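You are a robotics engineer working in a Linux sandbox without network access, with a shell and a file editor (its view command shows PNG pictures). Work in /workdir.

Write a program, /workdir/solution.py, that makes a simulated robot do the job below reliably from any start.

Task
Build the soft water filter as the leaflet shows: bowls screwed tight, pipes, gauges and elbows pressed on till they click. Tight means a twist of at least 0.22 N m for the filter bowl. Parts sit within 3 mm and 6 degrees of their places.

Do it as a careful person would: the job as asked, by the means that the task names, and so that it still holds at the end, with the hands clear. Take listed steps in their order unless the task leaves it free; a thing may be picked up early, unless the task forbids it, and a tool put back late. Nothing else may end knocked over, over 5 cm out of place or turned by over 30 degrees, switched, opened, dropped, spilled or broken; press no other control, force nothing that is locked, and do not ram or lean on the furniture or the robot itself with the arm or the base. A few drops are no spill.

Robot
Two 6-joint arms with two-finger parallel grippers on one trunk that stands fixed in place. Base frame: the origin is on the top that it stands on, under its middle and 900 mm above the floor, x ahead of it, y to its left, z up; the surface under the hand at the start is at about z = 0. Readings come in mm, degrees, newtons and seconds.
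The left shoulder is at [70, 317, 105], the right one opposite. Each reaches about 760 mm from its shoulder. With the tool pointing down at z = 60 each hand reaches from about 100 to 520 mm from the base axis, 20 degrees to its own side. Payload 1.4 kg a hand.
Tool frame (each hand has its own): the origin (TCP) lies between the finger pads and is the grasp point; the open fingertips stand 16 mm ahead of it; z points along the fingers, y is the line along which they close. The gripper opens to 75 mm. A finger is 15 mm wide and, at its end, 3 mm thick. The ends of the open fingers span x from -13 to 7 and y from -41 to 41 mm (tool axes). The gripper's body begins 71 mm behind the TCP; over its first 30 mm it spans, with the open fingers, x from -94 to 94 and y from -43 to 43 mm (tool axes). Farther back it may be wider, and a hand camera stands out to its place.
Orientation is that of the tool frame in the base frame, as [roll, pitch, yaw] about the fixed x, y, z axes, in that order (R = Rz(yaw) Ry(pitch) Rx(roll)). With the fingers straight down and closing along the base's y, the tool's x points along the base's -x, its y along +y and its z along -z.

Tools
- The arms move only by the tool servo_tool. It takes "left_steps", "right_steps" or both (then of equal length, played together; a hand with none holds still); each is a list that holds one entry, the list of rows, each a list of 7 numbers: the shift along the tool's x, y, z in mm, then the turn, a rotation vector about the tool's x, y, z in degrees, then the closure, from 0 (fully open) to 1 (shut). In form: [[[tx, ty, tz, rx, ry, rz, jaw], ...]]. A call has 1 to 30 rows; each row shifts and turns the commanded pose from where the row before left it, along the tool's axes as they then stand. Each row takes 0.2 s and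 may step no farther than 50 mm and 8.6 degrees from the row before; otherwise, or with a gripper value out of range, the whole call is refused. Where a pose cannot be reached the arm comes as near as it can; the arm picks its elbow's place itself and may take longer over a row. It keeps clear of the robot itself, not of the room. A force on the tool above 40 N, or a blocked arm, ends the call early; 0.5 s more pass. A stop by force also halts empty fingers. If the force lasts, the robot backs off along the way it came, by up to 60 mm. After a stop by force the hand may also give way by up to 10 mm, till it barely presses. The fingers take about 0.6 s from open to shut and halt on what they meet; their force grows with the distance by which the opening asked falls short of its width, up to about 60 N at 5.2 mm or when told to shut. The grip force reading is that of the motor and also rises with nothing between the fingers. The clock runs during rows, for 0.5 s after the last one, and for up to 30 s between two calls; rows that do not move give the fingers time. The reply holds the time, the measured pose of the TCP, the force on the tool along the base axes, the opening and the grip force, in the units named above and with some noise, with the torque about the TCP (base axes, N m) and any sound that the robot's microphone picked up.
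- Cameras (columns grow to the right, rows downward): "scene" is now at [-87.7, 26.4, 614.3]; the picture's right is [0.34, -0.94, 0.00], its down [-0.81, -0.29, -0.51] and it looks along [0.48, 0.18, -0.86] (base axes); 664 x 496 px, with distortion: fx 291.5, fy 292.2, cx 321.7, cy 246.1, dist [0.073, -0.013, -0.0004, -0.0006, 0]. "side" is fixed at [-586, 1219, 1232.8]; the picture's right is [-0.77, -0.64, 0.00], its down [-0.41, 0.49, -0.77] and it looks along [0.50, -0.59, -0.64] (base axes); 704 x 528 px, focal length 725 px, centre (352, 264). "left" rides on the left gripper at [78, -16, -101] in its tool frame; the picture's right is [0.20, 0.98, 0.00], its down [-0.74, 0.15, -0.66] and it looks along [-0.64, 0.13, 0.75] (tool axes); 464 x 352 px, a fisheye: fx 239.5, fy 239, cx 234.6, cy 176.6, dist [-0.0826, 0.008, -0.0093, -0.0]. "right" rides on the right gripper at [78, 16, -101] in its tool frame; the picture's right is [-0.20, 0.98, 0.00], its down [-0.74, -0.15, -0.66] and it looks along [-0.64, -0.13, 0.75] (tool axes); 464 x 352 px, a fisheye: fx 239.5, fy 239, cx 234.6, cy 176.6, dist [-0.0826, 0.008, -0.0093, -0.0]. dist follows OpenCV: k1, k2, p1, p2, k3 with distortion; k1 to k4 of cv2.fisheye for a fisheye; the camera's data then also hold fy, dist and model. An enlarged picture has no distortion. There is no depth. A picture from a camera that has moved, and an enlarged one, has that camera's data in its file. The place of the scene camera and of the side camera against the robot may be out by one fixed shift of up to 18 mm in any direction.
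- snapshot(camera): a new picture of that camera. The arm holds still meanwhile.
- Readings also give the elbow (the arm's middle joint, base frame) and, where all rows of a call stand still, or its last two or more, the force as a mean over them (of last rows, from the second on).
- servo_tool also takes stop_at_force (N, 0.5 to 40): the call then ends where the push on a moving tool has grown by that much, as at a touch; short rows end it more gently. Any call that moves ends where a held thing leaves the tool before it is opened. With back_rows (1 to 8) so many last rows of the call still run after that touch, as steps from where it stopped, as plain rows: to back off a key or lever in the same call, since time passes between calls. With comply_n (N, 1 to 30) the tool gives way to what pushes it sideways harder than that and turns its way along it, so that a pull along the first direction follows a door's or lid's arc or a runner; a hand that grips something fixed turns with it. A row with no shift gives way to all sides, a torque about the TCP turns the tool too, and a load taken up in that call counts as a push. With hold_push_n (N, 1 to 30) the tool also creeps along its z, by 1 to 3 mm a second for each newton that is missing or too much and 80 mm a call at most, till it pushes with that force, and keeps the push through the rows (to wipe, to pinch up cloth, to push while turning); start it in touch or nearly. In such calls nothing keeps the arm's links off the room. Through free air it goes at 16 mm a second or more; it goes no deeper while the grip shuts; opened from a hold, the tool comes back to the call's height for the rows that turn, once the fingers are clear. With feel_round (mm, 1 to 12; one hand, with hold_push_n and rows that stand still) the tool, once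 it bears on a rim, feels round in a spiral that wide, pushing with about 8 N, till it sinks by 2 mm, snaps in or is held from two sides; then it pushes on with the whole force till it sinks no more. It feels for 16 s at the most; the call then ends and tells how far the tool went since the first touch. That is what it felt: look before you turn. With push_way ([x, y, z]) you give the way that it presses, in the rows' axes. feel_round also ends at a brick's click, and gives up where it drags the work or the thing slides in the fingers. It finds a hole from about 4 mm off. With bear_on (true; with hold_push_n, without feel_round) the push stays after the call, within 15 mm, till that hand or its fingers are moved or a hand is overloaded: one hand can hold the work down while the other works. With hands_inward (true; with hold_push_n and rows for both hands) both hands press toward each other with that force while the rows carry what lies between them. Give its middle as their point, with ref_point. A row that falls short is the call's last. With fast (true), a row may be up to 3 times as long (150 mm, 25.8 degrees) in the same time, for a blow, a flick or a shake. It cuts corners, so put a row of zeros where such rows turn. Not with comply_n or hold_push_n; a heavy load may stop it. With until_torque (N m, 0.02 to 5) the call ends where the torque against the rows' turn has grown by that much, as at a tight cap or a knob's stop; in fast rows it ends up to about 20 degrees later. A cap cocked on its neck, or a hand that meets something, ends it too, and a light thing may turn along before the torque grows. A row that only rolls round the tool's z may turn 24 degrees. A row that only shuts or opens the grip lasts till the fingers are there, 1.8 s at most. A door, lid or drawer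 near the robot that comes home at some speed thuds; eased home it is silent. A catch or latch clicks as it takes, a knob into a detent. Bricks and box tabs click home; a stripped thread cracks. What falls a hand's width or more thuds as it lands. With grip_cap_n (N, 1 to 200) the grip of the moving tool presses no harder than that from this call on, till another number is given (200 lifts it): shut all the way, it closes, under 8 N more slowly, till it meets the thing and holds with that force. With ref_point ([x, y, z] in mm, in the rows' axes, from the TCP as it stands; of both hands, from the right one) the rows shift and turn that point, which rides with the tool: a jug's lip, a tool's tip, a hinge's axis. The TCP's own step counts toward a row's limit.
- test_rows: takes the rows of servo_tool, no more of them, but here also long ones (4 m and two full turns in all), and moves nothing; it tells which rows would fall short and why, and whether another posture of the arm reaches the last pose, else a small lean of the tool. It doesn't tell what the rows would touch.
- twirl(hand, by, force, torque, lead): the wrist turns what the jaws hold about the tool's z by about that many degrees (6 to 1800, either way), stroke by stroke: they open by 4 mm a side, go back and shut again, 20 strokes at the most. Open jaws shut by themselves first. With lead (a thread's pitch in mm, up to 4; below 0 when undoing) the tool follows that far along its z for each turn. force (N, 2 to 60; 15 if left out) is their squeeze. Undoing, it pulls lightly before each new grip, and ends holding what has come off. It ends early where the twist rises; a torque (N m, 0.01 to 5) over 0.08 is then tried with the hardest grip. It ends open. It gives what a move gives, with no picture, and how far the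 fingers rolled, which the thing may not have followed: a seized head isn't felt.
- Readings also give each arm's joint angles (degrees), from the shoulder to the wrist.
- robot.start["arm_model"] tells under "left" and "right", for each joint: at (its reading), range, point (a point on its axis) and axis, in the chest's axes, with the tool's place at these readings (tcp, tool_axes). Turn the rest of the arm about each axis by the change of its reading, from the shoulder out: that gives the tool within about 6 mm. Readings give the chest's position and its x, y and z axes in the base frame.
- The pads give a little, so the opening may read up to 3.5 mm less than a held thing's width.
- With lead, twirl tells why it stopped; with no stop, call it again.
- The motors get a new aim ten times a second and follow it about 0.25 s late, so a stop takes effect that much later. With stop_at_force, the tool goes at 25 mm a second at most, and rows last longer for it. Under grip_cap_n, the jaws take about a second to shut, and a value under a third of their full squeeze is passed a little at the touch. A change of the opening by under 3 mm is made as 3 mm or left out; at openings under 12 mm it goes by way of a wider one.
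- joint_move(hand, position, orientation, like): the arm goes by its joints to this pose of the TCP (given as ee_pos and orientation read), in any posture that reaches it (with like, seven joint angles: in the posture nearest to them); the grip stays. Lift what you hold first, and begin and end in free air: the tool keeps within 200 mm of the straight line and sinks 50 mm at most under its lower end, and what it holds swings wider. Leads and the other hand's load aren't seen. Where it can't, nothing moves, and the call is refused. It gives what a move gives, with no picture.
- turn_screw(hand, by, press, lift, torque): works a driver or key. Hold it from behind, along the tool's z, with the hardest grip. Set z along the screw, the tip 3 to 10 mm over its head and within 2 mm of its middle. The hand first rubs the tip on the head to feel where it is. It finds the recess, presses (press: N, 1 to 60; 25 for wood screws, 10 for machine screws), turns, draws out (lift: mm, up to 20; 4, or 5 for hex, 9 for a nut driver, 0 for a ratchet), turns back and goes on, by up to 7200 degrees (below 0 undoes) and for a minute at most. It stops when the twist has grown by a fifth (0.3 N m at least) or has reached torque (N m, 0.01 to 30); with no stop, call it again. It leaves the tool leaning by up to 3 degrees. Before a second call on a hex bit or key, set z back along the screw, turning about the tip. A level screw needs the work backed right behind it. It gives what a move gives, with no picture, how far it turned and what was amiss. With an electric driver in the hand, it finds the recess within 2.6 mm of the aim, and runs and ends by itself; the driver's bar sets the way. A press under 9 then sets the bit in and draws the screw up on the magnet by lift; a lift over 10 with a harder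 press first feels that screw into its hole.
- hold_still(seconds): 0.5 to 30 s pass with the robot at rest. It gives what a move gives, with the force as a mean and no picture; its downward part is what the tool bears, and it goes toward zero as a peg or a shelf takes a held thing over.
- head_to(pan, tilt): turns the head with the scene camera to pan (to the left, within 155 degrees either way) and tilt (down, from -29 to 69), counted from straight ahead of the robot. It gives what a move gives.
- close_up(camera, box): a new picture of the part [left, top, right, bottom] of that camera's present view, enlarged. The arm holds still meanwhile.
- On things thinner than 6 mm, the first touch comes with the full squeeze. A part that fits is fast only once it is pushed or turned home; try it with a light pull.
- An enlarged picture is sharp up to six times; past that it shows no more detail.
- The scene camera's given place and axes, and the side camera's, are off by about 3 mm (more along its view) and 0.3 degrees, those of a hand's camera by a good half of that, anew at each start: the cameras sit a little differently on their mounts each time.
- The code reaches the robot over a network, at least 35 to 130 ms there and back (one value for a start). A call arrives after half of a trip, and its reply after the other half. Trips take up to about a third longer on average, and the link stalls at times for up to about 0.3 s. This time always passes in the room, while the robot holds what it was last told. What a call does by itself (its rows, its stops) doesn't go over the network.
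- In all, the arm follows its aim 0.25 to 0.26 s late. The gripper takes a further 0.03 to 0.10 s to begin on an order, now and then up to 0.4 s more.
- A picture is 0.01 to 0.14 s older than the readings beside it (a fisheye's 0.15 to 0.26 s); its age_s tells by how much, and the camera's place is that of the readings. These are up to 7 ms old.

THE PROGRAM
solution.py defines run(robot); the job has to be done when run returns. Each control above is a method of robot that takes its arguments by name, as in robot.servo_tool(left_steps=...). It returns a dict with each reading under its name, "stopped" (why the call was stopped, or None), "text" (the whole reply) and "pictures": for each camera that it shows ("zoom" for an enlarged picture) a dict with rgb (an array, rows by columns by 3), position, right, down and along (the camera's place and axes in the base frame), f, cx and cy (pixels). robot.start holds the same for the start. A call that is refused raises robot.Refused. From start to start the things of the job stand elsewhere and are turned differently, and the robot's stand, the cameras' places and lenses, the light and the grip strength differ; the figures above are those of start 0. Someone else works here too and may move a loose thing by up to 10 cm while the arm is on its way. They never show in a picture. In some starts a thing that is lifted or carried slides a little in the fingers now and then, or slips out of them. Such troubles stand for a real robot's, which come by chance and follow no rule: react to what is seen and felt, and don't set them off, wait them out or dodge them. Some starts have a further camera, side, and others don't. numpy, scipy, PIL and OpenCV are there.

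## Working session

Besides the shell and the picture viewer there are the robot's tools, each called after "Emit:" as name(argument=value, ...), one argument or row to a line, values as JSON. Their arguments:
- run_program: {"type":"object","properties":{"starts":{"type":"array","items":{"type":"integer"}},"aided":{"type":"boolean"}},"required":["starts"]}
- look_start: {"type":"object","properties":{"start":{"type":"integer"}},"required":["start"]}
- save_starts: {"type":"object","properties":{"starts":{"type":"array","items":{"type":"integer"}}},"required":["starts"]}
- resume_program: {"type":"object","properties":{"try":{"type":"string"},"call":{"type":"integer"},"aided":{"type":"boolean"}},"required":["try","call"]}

Start 0 reads:
clock: 0.0
left_ee_pos: [161.7, 541.4, 127.2]
left_orientation: [179.5, -0.1, -179.9]
left_force: [-0.4, 1.0, -0.7]
left_wrist_torque: [-0.02, 0.01, -0.01]
left_width: 75.0
left_grasp_force: 0.0
left_joint angles: [-58.7, 1.8, 0.0, 102.4, 75.5, 90.3, -58.6]
left_elbow: [75.1, 324.1, 368.9]
right_ee_pos: [387.8, -220.8, 124.7]
right_orientation: [179.6, -0.9, -179.8]
right_force: [0.0, 0.0, -0.1]
right_wrist_torque: [0.03, -0.01, 0.0]
right_width: 75.0
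right_grasp_force: 0.0
right_joint angles: [11.8, 25.1, 0.0, 74.1, 81.6, 89.4, 11.7]
right_elbow: [188.9, -273.0, 344.0]
chest position: [-0.1, -0.0, 105.0]
chest axes: [[1.0, 0.0, 0.0], [0.0, 1.0, 0.0], [0.0, 0.0, 1.0]]
head pan, tilt: [20.0, 59.0]
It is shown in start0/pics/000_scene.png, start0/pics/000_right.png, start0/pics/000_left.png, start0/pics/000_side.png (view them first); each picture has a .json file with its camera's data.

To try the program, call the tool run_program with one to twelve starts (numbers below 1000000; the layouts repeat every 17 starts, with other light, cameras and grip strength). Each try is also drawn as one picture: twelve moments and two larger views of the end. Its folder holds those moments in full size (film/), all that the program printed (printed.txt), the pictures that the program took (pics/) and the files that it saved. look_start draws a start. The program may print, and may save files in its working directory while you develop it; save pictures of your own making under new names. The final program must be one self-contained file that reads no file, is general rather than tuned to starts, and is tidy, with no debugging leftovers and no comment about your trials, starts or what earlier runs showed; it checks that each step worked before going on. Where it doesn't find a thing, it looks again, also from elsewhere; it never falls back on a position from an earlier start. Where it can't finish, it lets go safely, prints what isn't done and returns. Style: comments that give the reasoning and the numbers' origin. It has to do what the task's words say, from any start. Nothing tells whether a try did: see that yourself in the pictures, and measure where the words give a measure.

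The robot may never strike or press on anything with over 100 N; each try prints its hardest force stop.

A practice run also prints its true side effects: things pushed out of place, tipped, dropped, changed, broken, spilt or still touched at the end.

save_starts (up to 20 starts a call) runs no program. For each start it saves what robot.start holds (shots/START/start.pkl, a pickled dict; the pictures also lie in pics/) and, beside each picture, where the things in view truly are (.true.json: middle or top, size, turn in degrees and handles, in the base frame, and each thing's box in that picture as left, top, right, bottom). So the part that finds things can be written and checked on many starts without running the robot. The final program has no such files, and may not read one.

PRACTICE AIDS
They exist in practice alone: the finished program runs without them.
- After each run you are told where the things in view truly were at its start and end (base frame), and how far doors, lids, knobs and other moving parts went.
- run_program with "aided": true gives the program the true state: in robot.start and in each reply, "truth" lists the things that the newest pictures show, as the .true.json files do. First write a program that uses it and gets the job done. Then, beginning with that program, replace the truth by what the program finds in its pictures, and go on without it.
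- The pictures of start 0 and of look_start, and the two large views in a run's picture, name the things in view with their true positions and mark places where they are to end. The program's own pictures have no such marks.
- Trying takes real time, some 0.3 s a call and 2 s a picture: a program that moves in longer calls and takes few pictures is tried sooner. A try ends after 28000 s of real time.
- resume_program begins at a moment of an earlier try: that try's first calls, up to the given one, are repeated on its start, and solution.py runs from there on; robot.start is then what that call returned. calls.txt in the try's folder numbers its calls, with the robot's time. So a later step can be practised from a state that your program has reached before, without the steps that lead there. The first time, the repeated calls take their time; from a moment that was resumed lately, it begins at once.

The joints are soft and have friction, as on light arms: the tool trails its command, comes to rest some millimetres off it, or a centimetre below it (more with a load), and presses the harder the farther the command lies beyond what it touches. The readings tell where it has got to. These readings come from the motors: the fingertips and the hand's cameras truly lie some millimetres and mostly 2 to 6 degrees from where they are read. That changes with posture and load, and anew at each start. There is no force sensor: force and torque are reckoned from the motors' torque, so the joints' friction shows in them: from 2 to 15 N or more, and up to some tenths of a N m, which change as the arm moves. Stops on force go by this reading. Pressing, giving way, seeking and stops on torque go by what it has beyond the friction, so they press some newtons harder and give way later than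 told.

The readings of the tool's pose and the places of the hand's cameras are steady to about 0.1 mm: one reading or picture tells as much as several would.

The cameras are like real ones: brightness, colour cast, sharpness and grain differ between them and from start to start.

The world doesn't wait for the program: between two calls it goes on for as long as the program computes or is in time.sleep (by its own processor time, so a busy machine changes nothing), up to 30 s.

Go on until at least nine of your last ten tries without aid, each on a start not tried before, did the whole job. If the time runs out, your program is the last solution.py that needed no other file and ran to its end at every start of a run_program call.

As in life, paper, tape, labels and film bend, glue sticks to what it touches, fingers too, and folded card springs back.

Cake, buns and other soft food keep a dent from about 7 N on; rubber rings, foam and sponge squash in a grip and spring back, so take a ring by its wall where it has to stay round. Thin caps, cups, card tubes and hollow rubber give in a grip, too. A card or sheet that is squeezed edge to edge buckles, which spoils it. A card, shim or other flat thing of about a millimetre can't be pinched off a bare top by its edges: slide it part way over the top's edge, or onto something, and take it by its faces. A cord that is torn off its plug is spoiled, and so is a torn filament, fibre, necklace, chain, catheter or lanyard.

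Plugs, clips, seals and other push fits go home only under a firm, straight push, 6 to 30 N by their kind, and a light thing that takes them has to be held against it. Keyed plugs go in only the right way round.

```bash
cd /workdir; ls -laR . | head -50; cat start0/pics/*.json; nproc; free -g; python3 -V; pip list 2>/dev/null | head -50
```

```text
.:
total 16
drwxr-xr-x  4 agent agent 4096 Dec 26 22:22 .
drwxr-xr-x 22 root  root  4096 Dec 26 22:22 ..
drwxr-xr-x  2 agent agent 4096 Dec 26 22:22 pics
drwxr-xr-x  3 agent agent 4096 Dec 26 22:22 start0

./pics:
total 8
drwxr-xr-x 2 agent agent 4096 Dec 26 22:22 .
drwxr-xr-x 4 agent agent 4096 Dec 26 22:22 ..

./start0:
total 12
drwxr-xr-x 3 agent agent 4096 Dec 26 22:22 .
drwxr-xr-x 4 agent agent 4096 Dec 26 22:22 ..
drwxr-xr-x 2 agent agent 4096 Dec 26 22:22 pics

./start0/pics:
total 1668
drwxr-xr-x 2 agent agent   4096 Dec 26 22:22 .
drwxr-xr-x 3 agent agent   4096 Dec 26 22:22 ..
-rw-r--r-- 1 agent agent    267 Jan  1  1970 000_left.json
-rw-r--r-- 1 agent agent 250251 Jan  1  1970 000_left.png
-rw-r--r-- 1 agent agent    269 Jan  1  1970 000_right.json
-rw-r--r-- 1 agent agent 229169 Jan  1  1970 000_right.png
-rw-r--r-- 1 agent agent    272 Jan  1  1970 000_scene.json
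-rw-r--r-- 1 agent agent 561290 Jan  1  1970 000_scene.png
-rw-r--r-- 1 agent agent    199 Jan  1  1970 000_side.json
-rw-r--r-- 1 agent agent 630929 Jan  1  1970 000_side.png
{"position": [84.1, 523.8, 228.0], "right": [-0.2023, 0.9793, 0.0073], "down": [0.7394, 0.1478, 0.6569], "along": [0.6422, 0.1382, -0.754], "f": 239.5, "cx": 234.6, "cy": 176.6, "fy": 239.0, "dist": [-0.0826, 0.008, -0.0093, -0.0], "model": "fisheye", "age_s": 0.214}{"position": [311.7, -205.9, 226.5], "right": [0.2019, 0.9794, 0.0027], "down": [0.7479, -0.156, 0.6452], "along": [0.6324, -0.1282, -0.764], "f": 239.5, "cx": 234.6, "cy": 176.6, "fy": 239.0, "dist": [-0.0826, 0.008, -0.0093, -0.0], "model": "fisheye", "age_s": 0.171}{"position": [-87.7, 26.4, 614.3], "right": [0.3423, -0.9396, 0.0], "down": [-0.8056, -0.2935, -0.5146], "along": [0.4835, 0.1762, -0.8574], "f": 291.5, "cx": 321.7, "cy": 246.1, "fy": 292.2, "dist": [0.073, -0.013, -0.0004, -0.0006, 0], "model": "radial", "age_s": 0.038}{"position": [-586.0, 1219.0, 1232.8], "right": [-0.7662, -0.6426, 0.0], "down": [-0.4091, 0.4878, -0.7711], "along": [0.4956, -0.5908, -0.6367], "f": 725.3, "cx": 352.0, "cy": 264.0, "age_s": 0.063}2
               total        used        free      shared  buff/cache   available
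Mem:               3           0           3           0           0           3
Swap:              0           0           0
Python 3.13.15
```

View /workdir/start0/pics/000_scene.png

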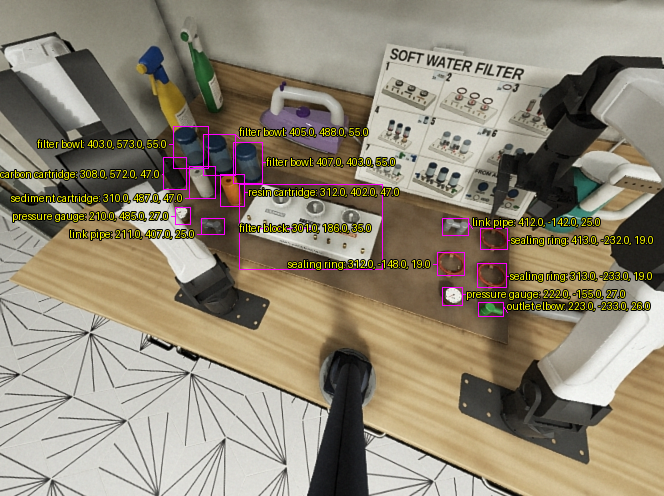

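View /workdir/start0/pics/000_right.png

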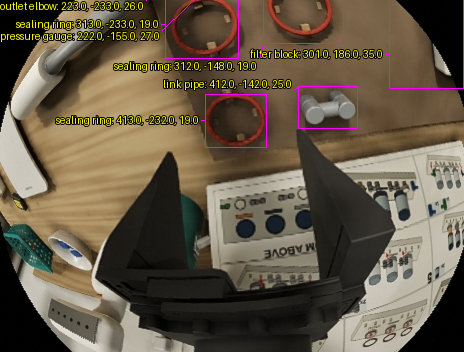

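View /workdir/start0/pics/000_left.png

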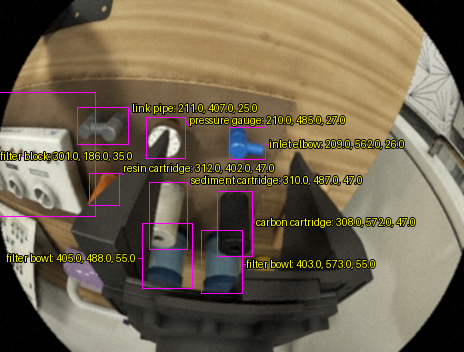

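View /workdir/start0/pics/000_side.png

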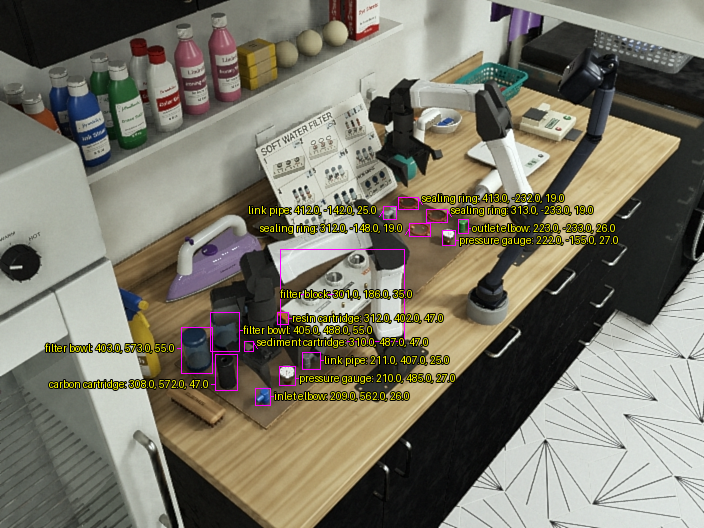

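Emit:
save_starts(
  starts=[0,1,2,3,4,5,6,7,8,9,10,11,12,13,14,15,16],
)

```text
shots/0: start.pkl, pics/000_scene.true.json, pics/000_right.true.json, pics/000_left.true.json, pics/000_side.true.json
shots/1: start.pkl, pics/000_scene.true.json, pics/000_right.true.json, pics/000_left.true.json, pics/000_side.true.json
shots/2: start.pkl, pics/000_scene.true.json, pics/000_right.true.json, pics/000_left.true.json, pics/000_side.true.json
shots/3: start.pkl, pics/000_scene.true.json, pics/000_right.true.json, pics/000_left.true.json, pics/000_side.true.json
shots/4: start.pkl, pics/000_scene.true.json, pics/000_right.true.json, pics/000_left.true.json, pics/000_side.true.json
shots/5: start.pkl, pics/000_scene.true.json, pics/000_right.true.json, pics/000_left.true.json, pics/000_side.true.json
shots/6: start.pkl, pics/000_scene.true.json, pics/000_right.true.json, pics/000_left.true.json, pics/000_side.true.json
shots/7: start.pkl, pics/000_scene.true.json, pics/000_right.true.json, pics/000_left.true.json, pics/000_side.true.json
shots/8: start.pkl, pics/000_scene.true.json, pics/000_right.true.json, pics/000_left.true.json, pics/000_side.true.json
shots/9: start.pkl, pics/000_scene.true.json, pics/000_right.true.json, pics/000_left.true.json, pics/000_side.true.json
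shots/10: start.pkl, pics/000_scene.true.json, pics/000_right.true.json, pics/000_left.true.json, pics/000_side.true.json
shots/11: start.pkl, pics/000_scene.true.json, pics/000_right.true.json, pics/000_left.true.json, pics/000_side.true.json
shots/12: start.pkl, pics/000_scene.true.json, pics/000_right.true.json, pics/000_left.true.json, pics/000_side.true.json
shots/13: start.pkl, pics/000_scene.true.json, pics/000_right.true.json, pics/000_left.true.json, pics/000_side.true.json
shots/14: start.pkl, pics/000_scene.true.json, pics/000_right.true.json, pics/000_left.true.json, pics/000_side.true.json
shots/15: start.pkl, pics/000_scene.true.json, pics/000_right.true.json, pics/000_left.true.json, pics/000_side.true.json
shots/16: start.pkl, pics/000_scene.true.json, pics/000_right.true.json, pics/000_left.true.json, pics/000_side.true.json
```

```bash
cd /workdir; cat > solution.py <<'EOF'
import numpy as np, pickle
def run(robot):
    s = robot.start
    print({k:(v if k!='pictures' else list(v)) for k,v in s.items()})
    print([m for m in dir(robot) if not m.startswith('_')])
    r = robot.head_to(pan=0, tilt=40)
    print(r['text']); print(list(r['pictures']))
    r = robot.snapshot(camera='scene')
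    print(r['text'])
EOF
python3 -c "import cv2, scipy, numpy, PIL; print(cv2.__version__, scipy.__version__, numpy.__version__, PIL.__version__)"; python3 -c "import matplotlib; print(matplotlib.__version__)"; python3 -c "import torch"; python3 -c "import sklearn"; which gcc g++ cc
```

```text
4.12.0 1.16.1 2.3.5 12.3.0Traceback (most recent call last):
  File "<string>", line 1, in <module>
    import matplotlib; print(matplotlib.__version__)
    ^^^^^^^^^^^^^^^^^
ModuleNotFoundError: No module named 'matplotlib'
Traceback (most recent call last):
  File "<string>", line 1, in <module>
    import torch
ModuleNotFoundError: No module named 'torch'
Traceback (most recent call last):
  File "<string>", line 1, in <module>
    import sklearn
ModuleNotFoundError: No module named 'sklearn'
which: no gcc in (/usr/local/sbin:/usr/local/bin:/usr/sbin:/usr/bin:/sbin:/bin)
which: no g++ in (/usr/local/sbin:/usr/local/bin:/usr/sbin:/usr/bin:/sbin:/bin)
which: no cc in (/usr/local/sbin:/usr/local/bin:/usr/sbin:/usr/bin:/sbin:/bin)
```

```bash
cd /workdir; ls shots/0 shots/0/pics shots/1/pics; python3 -c "
import json,pickle
print(json.dumps(json.load(open('shots/0/pics/000_scene.true.json')),indent=0)[:6000].replace('\n',' '))
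s=pickle.load(open('shots/0/start.pkl','rb'))
for k,v in s.items():
    if k=='pictures':
        for c,p in v.items(): print(c,{a:(b if a!='rgb' else b.shape) for a,b in p.items()})
    else: print(k,v)
"
```

```text
shots/0:
pics
start.pkl

shots/0/pics:
000_left.json
000_left.png
000_left.true.json
000_right.json
000_right.png
000_right.true.json
000_scene.json
000_scene.png
000_scene.true.json
000_side.json
000_side.png
000_side.true.json

shots/1/pics:
000_left.json
000_left.png
000_left.true.json
000_right.json
000_right.png
000_right.true.json
000_scene.json
000_scene.png
000_scene.true.json
000_side.json
000_side.png
000_side.true.json
{ "time_s": 0.0, "things": [ { "name": "filter block", "centre": [ 301.0, 186.0, 35.0 ], "size": [ 320.0, 140.0, 52.0 ], "yaw": -89.0, "tilt": 0, "foot_top_z": [ 9.0, 61.0 ], "box": [ 239, 184, 382, 269 ] }, { "name": "sealing ring", "centre": [ 312.0, -148.0, 19.0 ], "size": [ 58.0, 58.0, 5.0 ], "yaw": -89.0, "tilt": 0, "foot_top_z": [ 16.0, 21.0 ], "box": [ 437, 252, 464, 275 ] }, { "name": "sediment cartridge", "centre": [ 310.0, 487.0, 47.0 ], "size": [ 38.0, 36.0, 75.0 ], "yaw": -89.0, "tilt": 0, "foot_top_z": [ 9.0, 84.0 ], "box": [ 189, 166, 215, 198 ] }, { "name": "sealing ring", "centre": [ 313.0, -233.0, 19.0 ], "size": [ 58.0, 58.0, 5.0 ], "yaw": -89.0, "tilt": 0, "foot_top_z": [ 16.0, 21.0 ], "box": [ 477, 263, 506, 287 ] }, { "name": "carbon cartridge", "centre": [ 308.0, 572.0, 47.0 ], "size": [ 38.0, 36.0, 75.0 ], "yaw": -89.0, "tilt": 0, "foot_top_z": [ 9.0, 84.0 ], "box": [ 163, 157, 186, 189 ] }, { "name": "sealing ring", "centre": [ 413.0, -232.0, 19.0 ], "size": [ 58.0, 58.0, 5.0 ], "yaw": -89.0, "tilt": 0, "foot_top_z": [ 16.0, 21.0 ], "box": [ 480, 228, 507, 249 ] }, { "name": "resin cartridge", "centre": [ 312.0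, 402.0, 47.0 ], "size": [ 38.0, 36.0, 75.0 ], "yaw": -89.0, "tilt": 0, "foot_top_z": [ 9.0, 84.0 ], "box": [ 220, 174, 244, 206 ] }, { "name": "filter bowl", "centre": [ 407.0, 403.0, 55.0 ], "size": [ 57.0, 57.0, 92.0 ], "yaw": -89.0, "tilt": 0, "foot_top_z": [ 9.0, 101.0 ], "box": [ 233, 142, 262, 183 ] }, { "name": "filter bowl", "centre": [ 405.0, 488.0, 55.0 ], "size": [ 57.0, 57.0, 92.0 ], "yaw": -89.0, "tilt": 0, "foot_top_z": [ 9.0, 101.0 ], "box": [ 203, 134, 235, 175 ] }, { "name": "filter bowl", "centre": [ 403.0, 573.0, 55.0 ], "size": [ 57.0, 57.0, 92.0 ], "yaw": -89.0, "tilt": 0, "foot_top_z": [ 9.0, 101.0 ], "box": [ 173, 126, 208, 168 ] }, { "name": "inlet elbow", "centre": [ 209.0, 562.0, 26.0 ], "size": [ 33.0, 18.0, 34.0 ], "yaw": -89.0, "tilt": 0, "foot_top_z": [ 9.0, 43.0 ] }, { "name": "outlet elbow", "centre": [ 223.0, -233.0, 26.0 ], "size": [ 33.0, 18.0, 34.0 ], "yaw": -89.0, "tilt": 0, "foot_top_z": [ 9.0, 43.0 ], "box": [ 478, 302, 503, 316 ] }, { "name": "pressure gauge", "centre": [ 210.0, 485.0, 27.0 ], "size": [ 34.0, 34.0, 36.0 ], "yaw": -89.0, "tilt": 0, "foot_top_z": [ 9.0, 45.0 ], "box": [ 175, 207, 190, 224 ] }, { "name": "link pipe", "centre": [ 211.0, 407.0, 25.0 ], "size": [ 50.0, 18.0, 32.0 ], "yaw": -89.0, "tilt": 0, "foot_top_z": [ 9.0, 41.0 ], "box": [ 201, 218, 224, 234 ] }, { "name": "pressure gauge", "centre": [ 222.0, -155.0, 27.0 ], "size": [ 34.0, 34.0, 36.0 ], "yaw": -89.0, "tilt": 0, "foot_top_z": [ 9.0, 45.0 ], "box": [ 442, 287, 462, 305 ] }, { "name": "link pipe", "centre": [ 412.0, -142.0, 25.0 ], "size": [ 50.0, 18.0, 32.0 ], "yaw": -89.0, "tilt": 0, "foot_top_z": [ 9.0, 41.0 ], "box": [ 442, 218, 468, 235 ] } ] }
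stopped None
text clock: 0.0
left_ee_pos: [161.7, 541.4, 127.2]
left_orientation: [179.5, -0.1, -179.9]
left_force: [-0.4, 1.0, -0.7]
left_wrist_torque: [-0.02, 0.01, -0.01]
left_width: 75.0
left_grasp_force: 0.0
left_joint angles: [-58.7, 1.8, 0.0, 102.4, 75.5, 90.3, -58.6]
left_elbow: [75.1, 324.1, 368.9]
right_ee_pos: [387.8, -220.8, 124.7]
right_orientation: [179.6, -0.9, -179.8]
right_force: [0.0, 0.0, -0.1]
right_wrist_torque: [0.03, -0.01, 0.0]
right_width: 75.0
right_grasp_force: 0.0
right_joint angles: [11.8, 25.1, 0.0, 74.1, 81.6, 89.4, 11.7]
right_elbow: [188.9, -273.0, 344.0]
chest position: [-0.1, -0.0, 105.0]
chest axes: [[1.0, 0.0, 0.0], [0.0, 1.0, 0.0], [0.0, 0.0, 1.0]]
head pan, tilt: [20.0, 59.0]
clock 0.0
left_ee_pos [161.7, 541.4, 127.2]
left_orientation [179.5, -0.1, -179.9]
left_force [-0.4, 1.0, -0.7]
left_wrist_torque [-0.02, 0.01, -0.01]
left_width 75.0
left_grasp_force 0.0
left_joint angles [-58.7, 1.8, 0.0, 102.4, 75.5, 90.3, -58.6]
left_elbow [75.1, 324.1, 368.9]
right_ee_pos [387.8, -220.8, 124.7]
right_orientation [179.6, -0.9, -179.8]
right_force [0.0, 0.0, -0.1]
right_wrist_torque [0.03, -0.01, 0.0]
right_width 75.0
right_grasp_force 0.0
right_joint angles [11.8, 25.1, 0.0, 74.1, 81.6, 89.4, 11.7]
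right_elbow [188.9, -273.0, 344.0]
chest position [-0.1, -0.0, 105.0]
chest axes [[1.0, 0.0, 0.0], [0.0, 1.0, 0.0], [0.0, 0.0, 1.0]]
head pan, tilt [20.0, 59.0]
scene {'position': array([-87.7,  26.4, 614.3]), 'right': array([ 0.3423, -0.9396,  0.    ]), 'down': array([-0.8056, -0.2935, -0.5146]), 'along': array([ 0.4835,  0.1762, -0.8574]), 'f': 291.5, 'cx': 321.7, 'cy': 246.1, 'fy': 292.2, 'dist': array([ 0.073 , -0.013 , -0.0004, -0.0006,  0.    ]), 'model': 'radial', 'age_s': 0.038, 'rgb': (496, 664, 3)}
right {'position': array([ 311.7, -205.9,  226.5]), 'right': array([0.2019, 0.9794, 0.0027]), 'down': array([ 0.7479, -0.156 ,  0.6452]), 'along': array([ 0.6324, -0.1282, -0.764 ]), 'f': 239.5, 'cx': 234.6, 'cy': 176.6, 'fy': 239.0, 'dist': array([-0.0826,  0.008 , -0.0093, -0.    ]), 'model': 'fisheye', 'age_s': 0.171, 'rgb': (352, 464, 3)}
left {'position': array([ 84.1, 523.8, 228. ]), 'right': array([-0.2023,  0.9793,  0.0073]), 'down': array([0.7394, 0.1478, 0.6569]), 'along': array([ 0.6422,  0.1382, -0.754 ]), 'f': 239.5, 'cx': 234.6, 'cy': 176.6, 'fy': 239.0, 'dist': array([-0.0826,  0.008 , -0.0093, -0.    ]), 'model': 'fisheye', 'age_s': 0.214, 'rgb': (352, 464, 3)}
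side {'position': array([-586. , 1219. , 1232.8]), 'right': array([-0.7662, -0.6426,  0.    ]), 'down': array([-0.4091,  0.4878, -0.7711]), 'along': array([ 0.4956, -0.5908, -0.6367]), 'f': 725.3, 'cx': 352.0, 'cy': 264.0, 'age_s': 0.063, 'rgb': (528, 704, 3)}
arm_model {'left': {'at': [-58.69, 1.76, 0.0, 102.36, 75.54, 90.34, -58.62], 'range': [[-148.0, 173.0], [-88.0, 118.0], [0.0, 0.0], [2.0, 175.0], [-88.0, 88.0], [2.0, 178.0], [-118.0, 118.0]], 'point': [[60.0, 300.0, -40.9], [70.4, 317.1, 0.0], [70.4, 317.1, 0.0], [74.6, 324.0, 263.9], [205.7, 539.5, 262.4], [226.4, 573.6, 188.6], [205.8, 540.2, 153.1]], 'axis': [[0.0, 0.0, -1.0], [-0.8544, 0.5196, 0.0], [0.0, 0.0, 0.0], [-0.8544, 0.5196, 0.0], [-0.8544, 0.5196, 0.0], [0.5196, 0.8544, 0.006], [0.0019, -0.0082, 1.0]], 'slides': [False, False, False, False, False, False, False], 'tcp': [161.6, 541.2, 22.2], 'tool_axes': [[-1.0, -0.0013, 0.0019], [-0.0013, 1.0, 0.0082], [-0.0019, 0.0082, -1.0]]}, 'right': {'at': [11.81, 25.06, 0.0, 74.15, 81.57, 89.44, 11.65], 'range': [[-148.0, 173.0], [-88.0, 118.0], [0.0, 0.0], [2.0, 175.0], [-88.0, 88.0], [2.0, 178.0], [-118.0, 118.0]], 'point': [[60.0, -300.0, -40.9], [79.6, -295.9, 0.0], [79.6, -295.9, 0.0], [189.0, -273.0, 239.2], [435.1, -221.6, 259.2], [472.8, -213.7, 184.7], [433.6, -221.5, 149.9]], 'axis': [[0.0, 0.0, 1.0], [-0.2046, 0.9788, 0.0], [0.0, 0.0, 0.0], [-0.2046, 0.9788, 0.0], [-0.2046, 0.9788, 0.0], [-0.9788, -0.2046, 0.0135], [-0.0152, 0.0067, -0.9999]], 'slides': [False, False, False, False, False, False, False], 'tcp': [387.7, -220.8, 19.6], 'tool_axes': [[-0.9999, -0.0026, 0.0152], [-0.0025, 1.0, 0.0068], [-0.0152, 0.0067, -0.9999]]}}
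```

```bash
cd /workdir; python3 -c "
import json,pickle,glob
for i in range(17):
    th={}
    for f in glob.glob(f'shots/{i}/pics/*.true.json'):
        for t in json.load(open(f))['things']:
            th[(t['name'],tuple(t['centre']))]=t
    s=pickle.load(open(f'shots/{i}/start.pkl','rb'))
    print('---',i,list(s['pictures']),s['left_ee_pos'],s['right_ee_pos'],s['head pan, tilt'],s['chest position'],s['pictures']['scene']['position'],s['pictures']['scene']['f'],s['pictures']['left']['f'])
    print('  '+'; '.join(f\"{k[0]} {[int(c) for c in k[1]]} {int(th[k]['yaw'])}\" for k in sorted(th)))
"
cat > solution.py <<'EOF'
import numpy as np, pickle
def run(robot):
    s = robot.start
    print([m for m in dir(robot) if not m.startswith('_')])
    r = robot.servo_tool(right_steps=[[[0,-30,-10,0,0,0,0]]*6+[[30,0,0,0,0,0,0]]*3])
    print(r['text']); print(list(r['pictures']))
    r = robot.close_up(camera='scene', box=[350,30,590,230])
    print(r['text'])
    for b in ([365,60,475,145],[450,65,560,150],[360,110,470,195],[440,120,550,205],[440,150,550,235],[350,145,460,230]):
        r = robot.close_up(camera='scene', box=b)
    r = robot.close_up(camera='scene', box=[230,170,390,280])
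    print({k:(v if k!='rgb' else v.shape) for k,v in r['pictures']['zoom'].items()})
EOF
```

```text
--- 0 ['scene', 'right', 'left', 'side'] [161.7, 541.4, 127.2] [387.8, -220.8, 124.7] [20.0, 59.0] [-0.1, -0.0, 105.0] [-87.7  26.4 614.3] 291.5 239.5
  carbon cartridge [308, 572, 47] -89; filter block [301, 186, 35] -89; filter bowl [403, 573, 55] -89; filter bowl [405, 488, 55] -89; filter bowl [407, 403, 55] -89; inlet elbow [209, 562, 26] -89; link pipe [211, 407, 25] -89; link pipe [412, -142, 25] -89; outlet elbow [223, -233, 26] -89; pressure gauge [210, 485, 27] -89; pressure gauge [222, -155, 27] -89; resin cartridge [312, 402, 47] -89; sealing ring [312, -148, 19] -89; sealing ring [313, -233, 19] -89; sealing ring [413, -232, 19] -89; sediment cartridge [310, 487, 47] -89
--- 1 ['scene', 'right', 'left', 'side'] [161.0, 541.8, 126.9] [387.5, -221.3, 124.7] [18.7, 57.5] [-0.1, 0.1, 105.0] [-85.   25.3 616.3] 292.1 239.5
  carbon cartridge [346, 567, 47] -90; filter block [331, 182, 35] -90; filter bowl [441, 397, 55] -90; filter bowl [441, 482, 55] -90; filter bowl [441, 567, 55] -90; inlet elbow [246, 560, 26] -90; link pipe [246, 404, 25] -90; link pipe [435, -148, 25] -90; outlet elbow [245, -235, 26] -90; pressure gauge [245, -158, 27] -90; pressure gauge [246, 482, 27] -90; resin cartridge [346, 397, 47] -90; sealing ring [335, -238, 19] -90; sealing ring [335, -153, 19] -90; sealing ring [435, -238, 19] -90; sediment cartridge [346, 482, 47] -90
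--- 2 ['scene', 'right', 'left', 'side'] [189.9, 628.7, 119.3] [386.7, -220.9, 124.4] [18.7, 48.6] [-0.0, 0.1, 104.9] [-74.6  28.9 629.5] 270.5 239.5
  carbon cartridge [343, 577, 47] -90; filter block [326, 192, 35] -90; filter bowl [437, 407, 55] -90; filter bowl [438, 492, 55] -90; filter bowl [438, 577, 55] -90; inlet elbow [243, 570, 26] -90; link pipe [242, 415, 25] -90; link pipe [430, -138, 25] -90; outlet elbow [239, -225, 26] -90; pressure gauge [240, -147, 27] -90; pressure gauge [243, 493, 27] -90; resin cartridge [342, 407, 47] -90; sealing ring [329, -228, 19] -90; sealing ring [330, -143, 19] -90; sealing ring [429, -228, 19] -90; sediment cartridge [343, 492, 47] -90
--- 3 ['scene', 'right', 'left', 'side'] [160.5, 541.1, 123.5] [385.7, -221.7, 125.2] [14.6, 53.6] [-0.0, 0.1, 104.9] [-78.5  21.2 622. ] 244.7 239.5
  carbon cartridge [350, 565, 47] -90; filter block [335, 180, 35] -90; filter bowl [445, 395, 55] -90; filter bowl [445, 480, 55] -90; filter bowl [445, 565, 55] -90; inlet elbow [250, 558, 26] -90; link pipe [250, 402, 25] -90; link pipe [440, -150, 25] -90; outlet elbow [250, -238, 26] -90; pressure gauge [250, -160, 27] -90; pressure gauge [250, 480, 27] -90; resin cartridge [350, 395, 47] -90; sealing ring [340, -240, 19] -90; sealing ring [340, -155, 19] -90; sealing ring [440, -240, 19] -90; sediment cartridge [350, 480, 47] -90
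--- 4 ['scene', 'right', 'left', 'side'] [189.3, 627.8, 118.0] [388.9, -220.2, 124.5] [14.4, 52.2] [0.2, 0.0, 105.0] [-76.8  21.4 624. ] 335.0 239.5
  carbon cartridge [350, 565, 47] -90; filter block [335, 180, 35] -90; filter bowl [445, 395, 55] -90; filter bowl [445, 480, 55] -90; filter bowl [445, 565, 55] -90; inlet elbow [250, 558, 26] -90; link pipe [250, 402, 25] -90; link pipe [440, -150, 25] -90; outlet elbow [250, -238, 26] -90; pressure gauge [250, -160, 27] -90; pressure gauge [250, 480, 27] -90; resin cartridge [350, 395, 47] -90; sealing ring [340, -240, 19] -90; sealing ring [340, -155, 19] -90; sealing ring [440, -240, 19] -90; sediment cartridge [350, 480, 47] -90
--- 5 ['scene', 'right', 'left', 'side'] [160.5, 541.1, 125.4] [387.1, -221.2, 124.2] [14.1, 53.1] [0.1, 0.1, 104.9] [-77.7  20.6 622.7] 319.3 239.5
  carbon cartridge [334, 576, 47] -90; filter block [319, 191, 35] -90; filter bowl [429, 406, 55] -90; filter bowl [429, 491, 55] -90; filter bowl [429, 576, 55] -90; inlet elbow [234, 568, 26] -90; link pipe [234, 413, 25] -90; link pipe [424, -139, 25] -90; outlet elbow [234, -227, 26] -90; pressure gauge [234, -149, 27] -90; pressure gauge [234, 491, 27] -90; resin cartridge [334, 406, 47] -90; sealing ring [324, -229, 19] -90; sealing ring [324, -144, 19] -90; sealing ring [424, -229, 19] -90; sediment cartridge [334, 491, 47] -90
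--- 6 ['scene', 'right', 'left', 'side'] [160.5, 541.3, 127.8] [386.9, -220.9, 124.4] [14.2, 54.5] [-0.1, 0.1, 105.0] [-79.4  20.5 620.7] 302.7 239.5
  carbon cartridge [350, 565, 47] -90; filter block [335, 180, 35] -90; filter bowl [445, 395, 55] -90; filter bowl [445, 480, 55] -90; filter bowl [445, 565, 55] -90; inlet elbow [250, 558, 26] -90; link pipe [250, 402, 25] -90; link pipe [440, -150, 25] -90; outlet elbow [250, -238, 26] -90; pressure gauge [250, -160, 27] -90; pressure gauge [250, 480, 27] -90; resin cartridge [350, 395, 47] -90; sealing ring [340, -240, 19] -90; sealing ring [340, -155, 19] -90; sealing ring [440, -240, 19] -90; sediment cartridge [350, 480, 47] -90
--- 7 ['scene', 'right', 'left', 'side'] [190.1, 628.3, 118.5] [382.1, -222.0, 125.9] [15.6, 49.4] [-0.0, -0.1, 105.1] [-74.1  24.  628.2] 328.8 239.5
  carbon cartridge [316, 572, 47] -91; filter block [293, 188, 35] -91; filter bowl [408, 400, 55] -91; filter bowl [409, 485, 55] -91; filter bowl [411, 570, 55] -91; inlet elbow [216, 567, 26] -91; link pipe [213, 411, 25] -91; link pipe [391, -145, 25] -91; outlet elbow [199, -228, 26] -91; pressure gauge [201, -151, 27] -91; pressure gauge [214, 489, 27] -91; resin cartridge [313, 402, 47] -91; sealing ring [289, -232, 19] -91; sealing ring [291, -147, 19] -91; sealing ring [389, -235, 19] -91; sediment cartridge [314, 487, 47] -91
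--- 8 ['scene', 'right', 'left', 'side'] [160.8, 541.8, 128.0] [387.2, -220.6, 124.5] [12.4, 47.6] [-0.2, 0.0, 105.1] [-70.8  19.6 631.2] 275.3 239.5
  carbon cartridge [322, 573, 47] -90; filter block [307, 188, 35] -90; filter bowl [417, 403, 55] -90; filter bowl [417, 488, 55] -90; filter bowl [417, 573, 55] -90; inlet elbow [222, 565, 26] -90; link pipe [222, 410, 25] -90; link pipe [412, -142, 25] -90; outlet elbow [222, -230, 26] -90; pressure gauge [222, -152, 27] -90; pressure gauge [222, 488, 27] -90; resin cartridge [322, 403, 47] -90; sealing ring [312, -232, 19] -90; sealing ring [312, -147, 19] -90; sealing ring [412, -232, 19] -90; sediment cartridge [322, 488, 47] -90
--- 9 ['scene', 'right', 'left', 'side'] [189.3, 628.6, 118.5] [387.8, -221.1, 124.3] [17.9, 53.8] [-0.1, -0.1, 105.0] [-80.1  25.8 621.6] 308.5 239.5
  carbon cartridge [338, 572, 47] -89; filter block [327, 187, 35] -89; filter bowl [433, 573, 55] -89; filter bowl [434, 488, 55] -89; filter bowl [435, 403, 55] -89; inlet elbow [238, 564, 26] -89; link pipe [240, 408, 25] -89; link pipe [434, -142, 25] -89; outlet elbow [245, -231, 26] -89; pressure gauge [239, 486, 27] -89; pressure gauge [245, -154, 27] -89; resin cartridge [340, 402, 47] -89; sealing ring [334, -148, 19] -89; sealing ring [335, -233, 19] -89; sealing ring [435, -232, 19] -89; sediment cartridge [339, 487, 47] -89
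--- 10 ['scene', 'right', 'left', 'side'] [190.3, 628.2, 119.3] [388.6, -220.6, 124.6] [19.4, 53.2] [-0.2, 0.0, 105.2] [-80.1  28.1 622.5] 337.2 239.5
  carbon cartridge [333, 573, 47] -91; filter block [308, 189, 35] -91; filter bowl [423, 401, 55] -91; filter bowl [425, 486, 55] -91; filter bowl [427, 571, 55] -91; inlet elbow [232, 568, 26] -91; link pipe [229, 413, 25] -91; link pipe [405, -144, 25] -91; outlet elbow [213, -227, 26] -91; pressure gauge [215, -149, 27] -91; pressure gauge [231, 491, 27] -91; resin cartridge [328, 403, 47] -91; sealing ring [303, -231, 19] -91; sealing ring [305, -146, 19] -91; sealing ring [403, -234, 19] -91; sediment cartridge [330, 488, 47] -91
--- 11 ['scene', 'right', 'left', 'side'] [190.3, 627.6, 111.8] [387.4, -220.6, 124.5] [18.5, 56.0] [0.1, 0.1, 105.1] [-83.1  25.6 618.4] 292.2 239.5
  carbon cartridge [350, 565, 47] -90; filter block [335, 180, 35] -90; filter bowl [445, 395, 55] -90; filter bowl [445, 480, 55] -90; filter bowl [445, 565, 55] -90; inlet elbow [250, 558, 26] -90; link pipe [250, 402, 25] -90; link pipe [440, -150, 25] -90; outlet elbow [250, -238, 26] -90; pressure gauge [250, -160, 27] -90; pressure gauge [250, 480, 27] -90; resin cartridge [350, 395, 47] -90; sealing ring [340, -240, 19] -90; sealing ring [340, -155, 19] -90; sealing ring [440, -240, 19] -90; sediment cartridge [350, 480, 47] -90
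--- 12 ['scene', 'right', 'left', 'side'] [161.4, 540.9, 127.6] [387.1, -221.1, 124.5] [19.7, 56.6] [-0.1, 0.1, 104.9] [-84.4  27.1 617.6] 256.6 239.5
  carbon cartridge [342, 573, 47] -91; filter block [318, 188, 35] -91; filter bowl [433, 400, 55] -91; filter bowl [435, 485, 55] -91; filter bowl [437, 570, 55] -91; inlet elbow [242, 567, 26] -91; link pipe [238, 412, 25] -91; link pipe [415, -144, 25] -91; outlet elbow [222, -227, 26] -91; pressure gauge [224, -150, 27] -91; pressure gauge [240, 490, 27] -91; resin cartridge [338, 403, 47] -91; sealing ring [312, -232, 19] -91; sealing ring [314, -147, 19] -91; sealing ring [412, -234, 19] -91; sediment cartridge [340, 488, 47] -91
--- 13 ['scene', 'right', 'left', 'side'] [160.5, 540.6, 126.0] [387.0, -221.3, 124.7] [21.4, 61.5] [-0.0, -0.2, 104.9] [-91.6  26.9 611. ] 269.8 239.5
  carbon cartridge [296, 567, 47] -89; filter block [287, 182, 35] -89; filter bowl [391, 569, 55] -89; filter bowl [393, 484, 55] -89; filter bowl [394, 399, 55] -89; inlet elbow [196, 558, 26] -89; link pipe [199, 403, 25] -89; link pipe [397, -146, 25] -89; outlet elbow [208, -237, 26] -89; pressure gauge [198, 481, 27] -89; pressure gauge [207, -159, 27] -89; resin cartridge [299, 397, 47] -89; sealing ring [297, -153, 19] -89; sealing ring [298, -238, 19] -89; sealing ring [398, -236, 19] -89; sediment cartridge [298, 482, 47] -89
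--- 14 ['scene', 'right', 'left', 'side'] [161.0, 541.3, 127.2] [387.4, -220.8, 124.1] [21.1, 58.3] [0.0, -0.0, 105.0] [-87.2  28.1 615.2] 289.4 239.5
  carbon cartridge [350, 565, 47] -90; filter block [335, 180, 35] -90; filter bowl [445, 395, 55] -90; filter bowl [445, 480, 55] -90; filter bowl [445, 565, 55] -90; inlet elbow [250, 558, 26] -90; link pipe [250, 402, 25] -90; link pipe [440, -150, 25] -90; outlet elbow [250, -238, 26] -90; pressure gauge [250, -160, 27] -90; pressure gauge [250, 480, 27] -90; resin cartridge [350, 395, 47] -90; sealing ring [340, -240, 19] -90; sealing ring [340, -155, 19] -90; sealing ring [440, -240, 19] -90; sediment cartridge [350, 480, 47] -90
--- 15 ['scene', 'right', 'left', 'side'] [190.5, 628.2, 117.0] [388.7, -220.4, 123.9] [11.4, 50.6] [-0.0, -0.0, 105.1] [-73.8  17.4 626.4] 304.7 239.5
  carbon cartridge [350, 565, 47] -90; filter block [335, 180, 35] -90; filter bowl [445, 395, 55] -90; filter bowl [445, 480, 55] -90; filter bowl [445, 565, 55] -90; inlet elbow [250, 558, 26] -90; link pipe [250, 402, 25] -90; link pipe [440, -150, 25] -90; outlet elbow [250, -238, 26] -90; pressure gauge [250, -160, 27] -90; pressure gauge [250, 480, 27] -90; resin cartridge [350, 395, 47] -90; sealing ring [340, -240, 19] -90; sealing ring [340, -155, 19] -90; sealing ring [440, -240, 19] -90; sediment cartridge [350, 480, 47] -90
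--- 16 ['scene', 'right', 'left', 'side'] [159.2, 539.8, 124.7] [386.9, -221.3, 124.2] [13.4, 63.1] [-0.0, 0.1, 105.2] [-90.7  16.5 609. ] 244.3 239.5
  carbon cartridge [327, 571, 47] -92; filter block [300, 187, 35] -92; filter bowl [416, 398, 55] -92; filter bowl [419, 483, 55] -92; filter bowl [422, 568, 55] -92; inlet elbow [227, 567, 26] -92; link pipe [222, 411, 25] -92; link pipe [395, -146, 25] -92; outlet elbow [202, -228, 26] -92; pressure gauge [204, -150, 27] -92; pressure gauge [224, 489, 27] -92; resin cartridge [321, 401, 47] -92; sealing ring [292, -233, 19] -92; sealing ring [295, -148, 19] -92; sealing ring [392, -236, 19] -92; sediment cartridge [324, 486, 47] -92
```

Emit:
run_program(
  starts=[0],
)

```text
start 0: the program ran to its end; ended at 2 s after 9 calls; force stops 0; side effects: steamer is still touched; picture: runs/002_start0/film.png
truly, at the start (base frame, mm): filter block middle [301.0, 186.0, 35.0], turned -89.0 degrees; sealing ring middle [312.0, -148.0, 19.0], turned -89.0 degrees; sediment cartridge middle [310.0, 487.0, 47.0], turned -89.0 degrees; sealing ring middle [313.0, -233.0, 19.0], turned -89.0 degrees; carbon cartridge middle [308.0, 572.0, 47.0], turned -89.0 degrees; sealing ring middle [413.0, -232.0, 19.0], turned -89.0 degrees; resin cartridge middle [312.0, 402.0, 47.0], turned -89.0 degrees; filter bowl middle [407.0, 403.0, 55.0], turned -89.0 degrees; filter bowl middle [405.0, 488.0, 55.0], turned -89.0 degrees; filter bowl middle [403.0, 573.0, 55.0], turned -89.0 degrees; inlet elbow middle [209.0, 562.0, 26.0], turned -89.0 degrees; outlet elbow middle [223.0, -233.0, 26.0], turned -89.0 degrees; pressure gauge middle [210.0, 485.0, 27.0], turned -89.0 degrees; link pipe middle [211.0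, 407.0, 25.0], turned -89.0 degrees; pressure gauge middle [222.0, -155.0, 27.0], turned -89.0 degrees; link pipe middle [412.0, -142.0, 25.0], turned -89.0 degrees
truly, at the end (base frame, mm): filter block middle [301.0, 186.0, 35.0], turned -89.0 degrees; sealing ring middle [312.0, -148.0, 19.0], turned -89.0 degrees; sediment cartridge middle [310.0, 487.0, 47.0], turned -89.0 degrees; sealing ring middle [313.0, -233.0, 19.0], turned -89.0 degrees; carbon cartridge middle [308.0, 572.0, 47.0], turned -89.0 degrees; sealing ring middle [413.0, -232.0, 19.0], turned -89.0 degrees; resin cartridge middle [312.0, 402.0, 47.0], turned -89.0 degrees; filter bowl middle [407.0, 403.0, 55.0], turned -89.0 degrees; filter bowl middle [405.0, 488.0, 55.0], turned -89.0 degrees; filter bowl middle [403.0, 573.0, 55.0], turned -89.0 degrees; inlet elbow middle [209.0, 562.0, 26.0], turned -89.0 degrees; outlet elbow middle [223.0, -233.0, 26.0], turned -89.0 degrees; pressure gauge middle [210.0, 485.0, 27.0], turned -89.0 degrees; link pipe middle [211.0, 407.0, 25.0], turned -89.0 degrees; pressure gauge middle [222.0, -155.0, 27.0], turned -89.0 degrees; link pipe middle [412.0, -142.0, 25.0], turned -89.0 degrees
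['Refused', 'start']
clock: 1.4
left_ee_pos: [161.9, 541.3, 127.1]
left_orientation: [179.5, -0.1, -180.0]
left_force: [0.0, 0.2, 0.2]
left_wrist_torque: [0.01, 0.03, -0.02]
left_width: 75.0
left_grasp_force: 0.1
left_joint angles: [-58.6, 1.8, 0.0, 102.4, 75.5, 90.3, -58.6]
left_elbow: [75.1, 324.1, 368.9]
right_ee_pos: [387.9, -308.7, 146.9]
right_orientation: [179.2, -1.6, -179.8]
right_force: [-1.2, 1.0, -3.5]
right_wrist_torque: [0.13, 0.13, 0.0]
right_width: 75.0
right_grasp_force: 0.1
right_joint angles: [-1.7, 24.6, 0.0, 69.8, 87.2, 89.2, -1.9]
right_elbow: [190.2, -304.0, 345.1]
right hand out of reach, approached as far as the arm can: row 4 (row 4: joint 4 at its end (1 is at the shoulder); short by 32.0 mm and 0.0 degrees)
right joints allow a turn about the tool's z of: [120.0, -120.0]
chest position: [-0.1, -0.0, 105.0]
chest axes: [[1.0, 0.0, 0.0], [0.0, 1.0, 0.0], [0.0, 0.0, 1.0]]
head pan, tilt: [20.0, 59.0]
[]
2.58 times; it has an f, cx and cy of its own
{'position': array([-87.6,  26.3, 614.3]), 'right': array([ 0.3423, -0.9396,  0.    ]), 'down': array([-0.8056, -0.2935, -0.5146]), 'along': array([ 0.4835,  0.1762, -0.8574]), 'f': 1217.0, 'cx': 379.9, 'cy': 336.0, 'age_s': 0.026, 'rgb': (498, 664, 3)}
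```

```bash
cd /workdir; ls -R runs | head -60; cat runs/002_start0/calls.txt
```

```text
runs:
002_start0

runs/002_start0:
calls.txt
film
film.png
pics
printed.txt
solution.py

runs/002_start0/film:
00_0s.png
01_0s.png
02_0s.png
03_0s.png
04_0s.png
05_0s.png
06_2s.png
07_2s.png
08_2s.png
09_2s.png
10_2s.png
11_2s.png

runs/002_start0/pics:
000_left.json
000_left.png
000_right.json
000_right.png
000_scene.json
000_scene.png
000_side.json
000_side.png
002_zoom.json
002_zoom.png
003_zoom.json
003_zoom.png
004_zoom.json
004_zoom.png
005_zoom.json
005_zoom.png
006_zoom.json
006_zoom.png
007_zoom.json
007_zoom.png
008_zoom.json
008_zoom.png
009_zoom.json
009_zoom.png
1 1.4 s servo_tool
2 1.4 s close_up
3 1.5 s close_up
4 1.6 s close_up
5 1.6 s close_up
6 1.7 s close_up
7 1.8 s close_up
8 1.9 s close_up
9 1.9 s close_up
```

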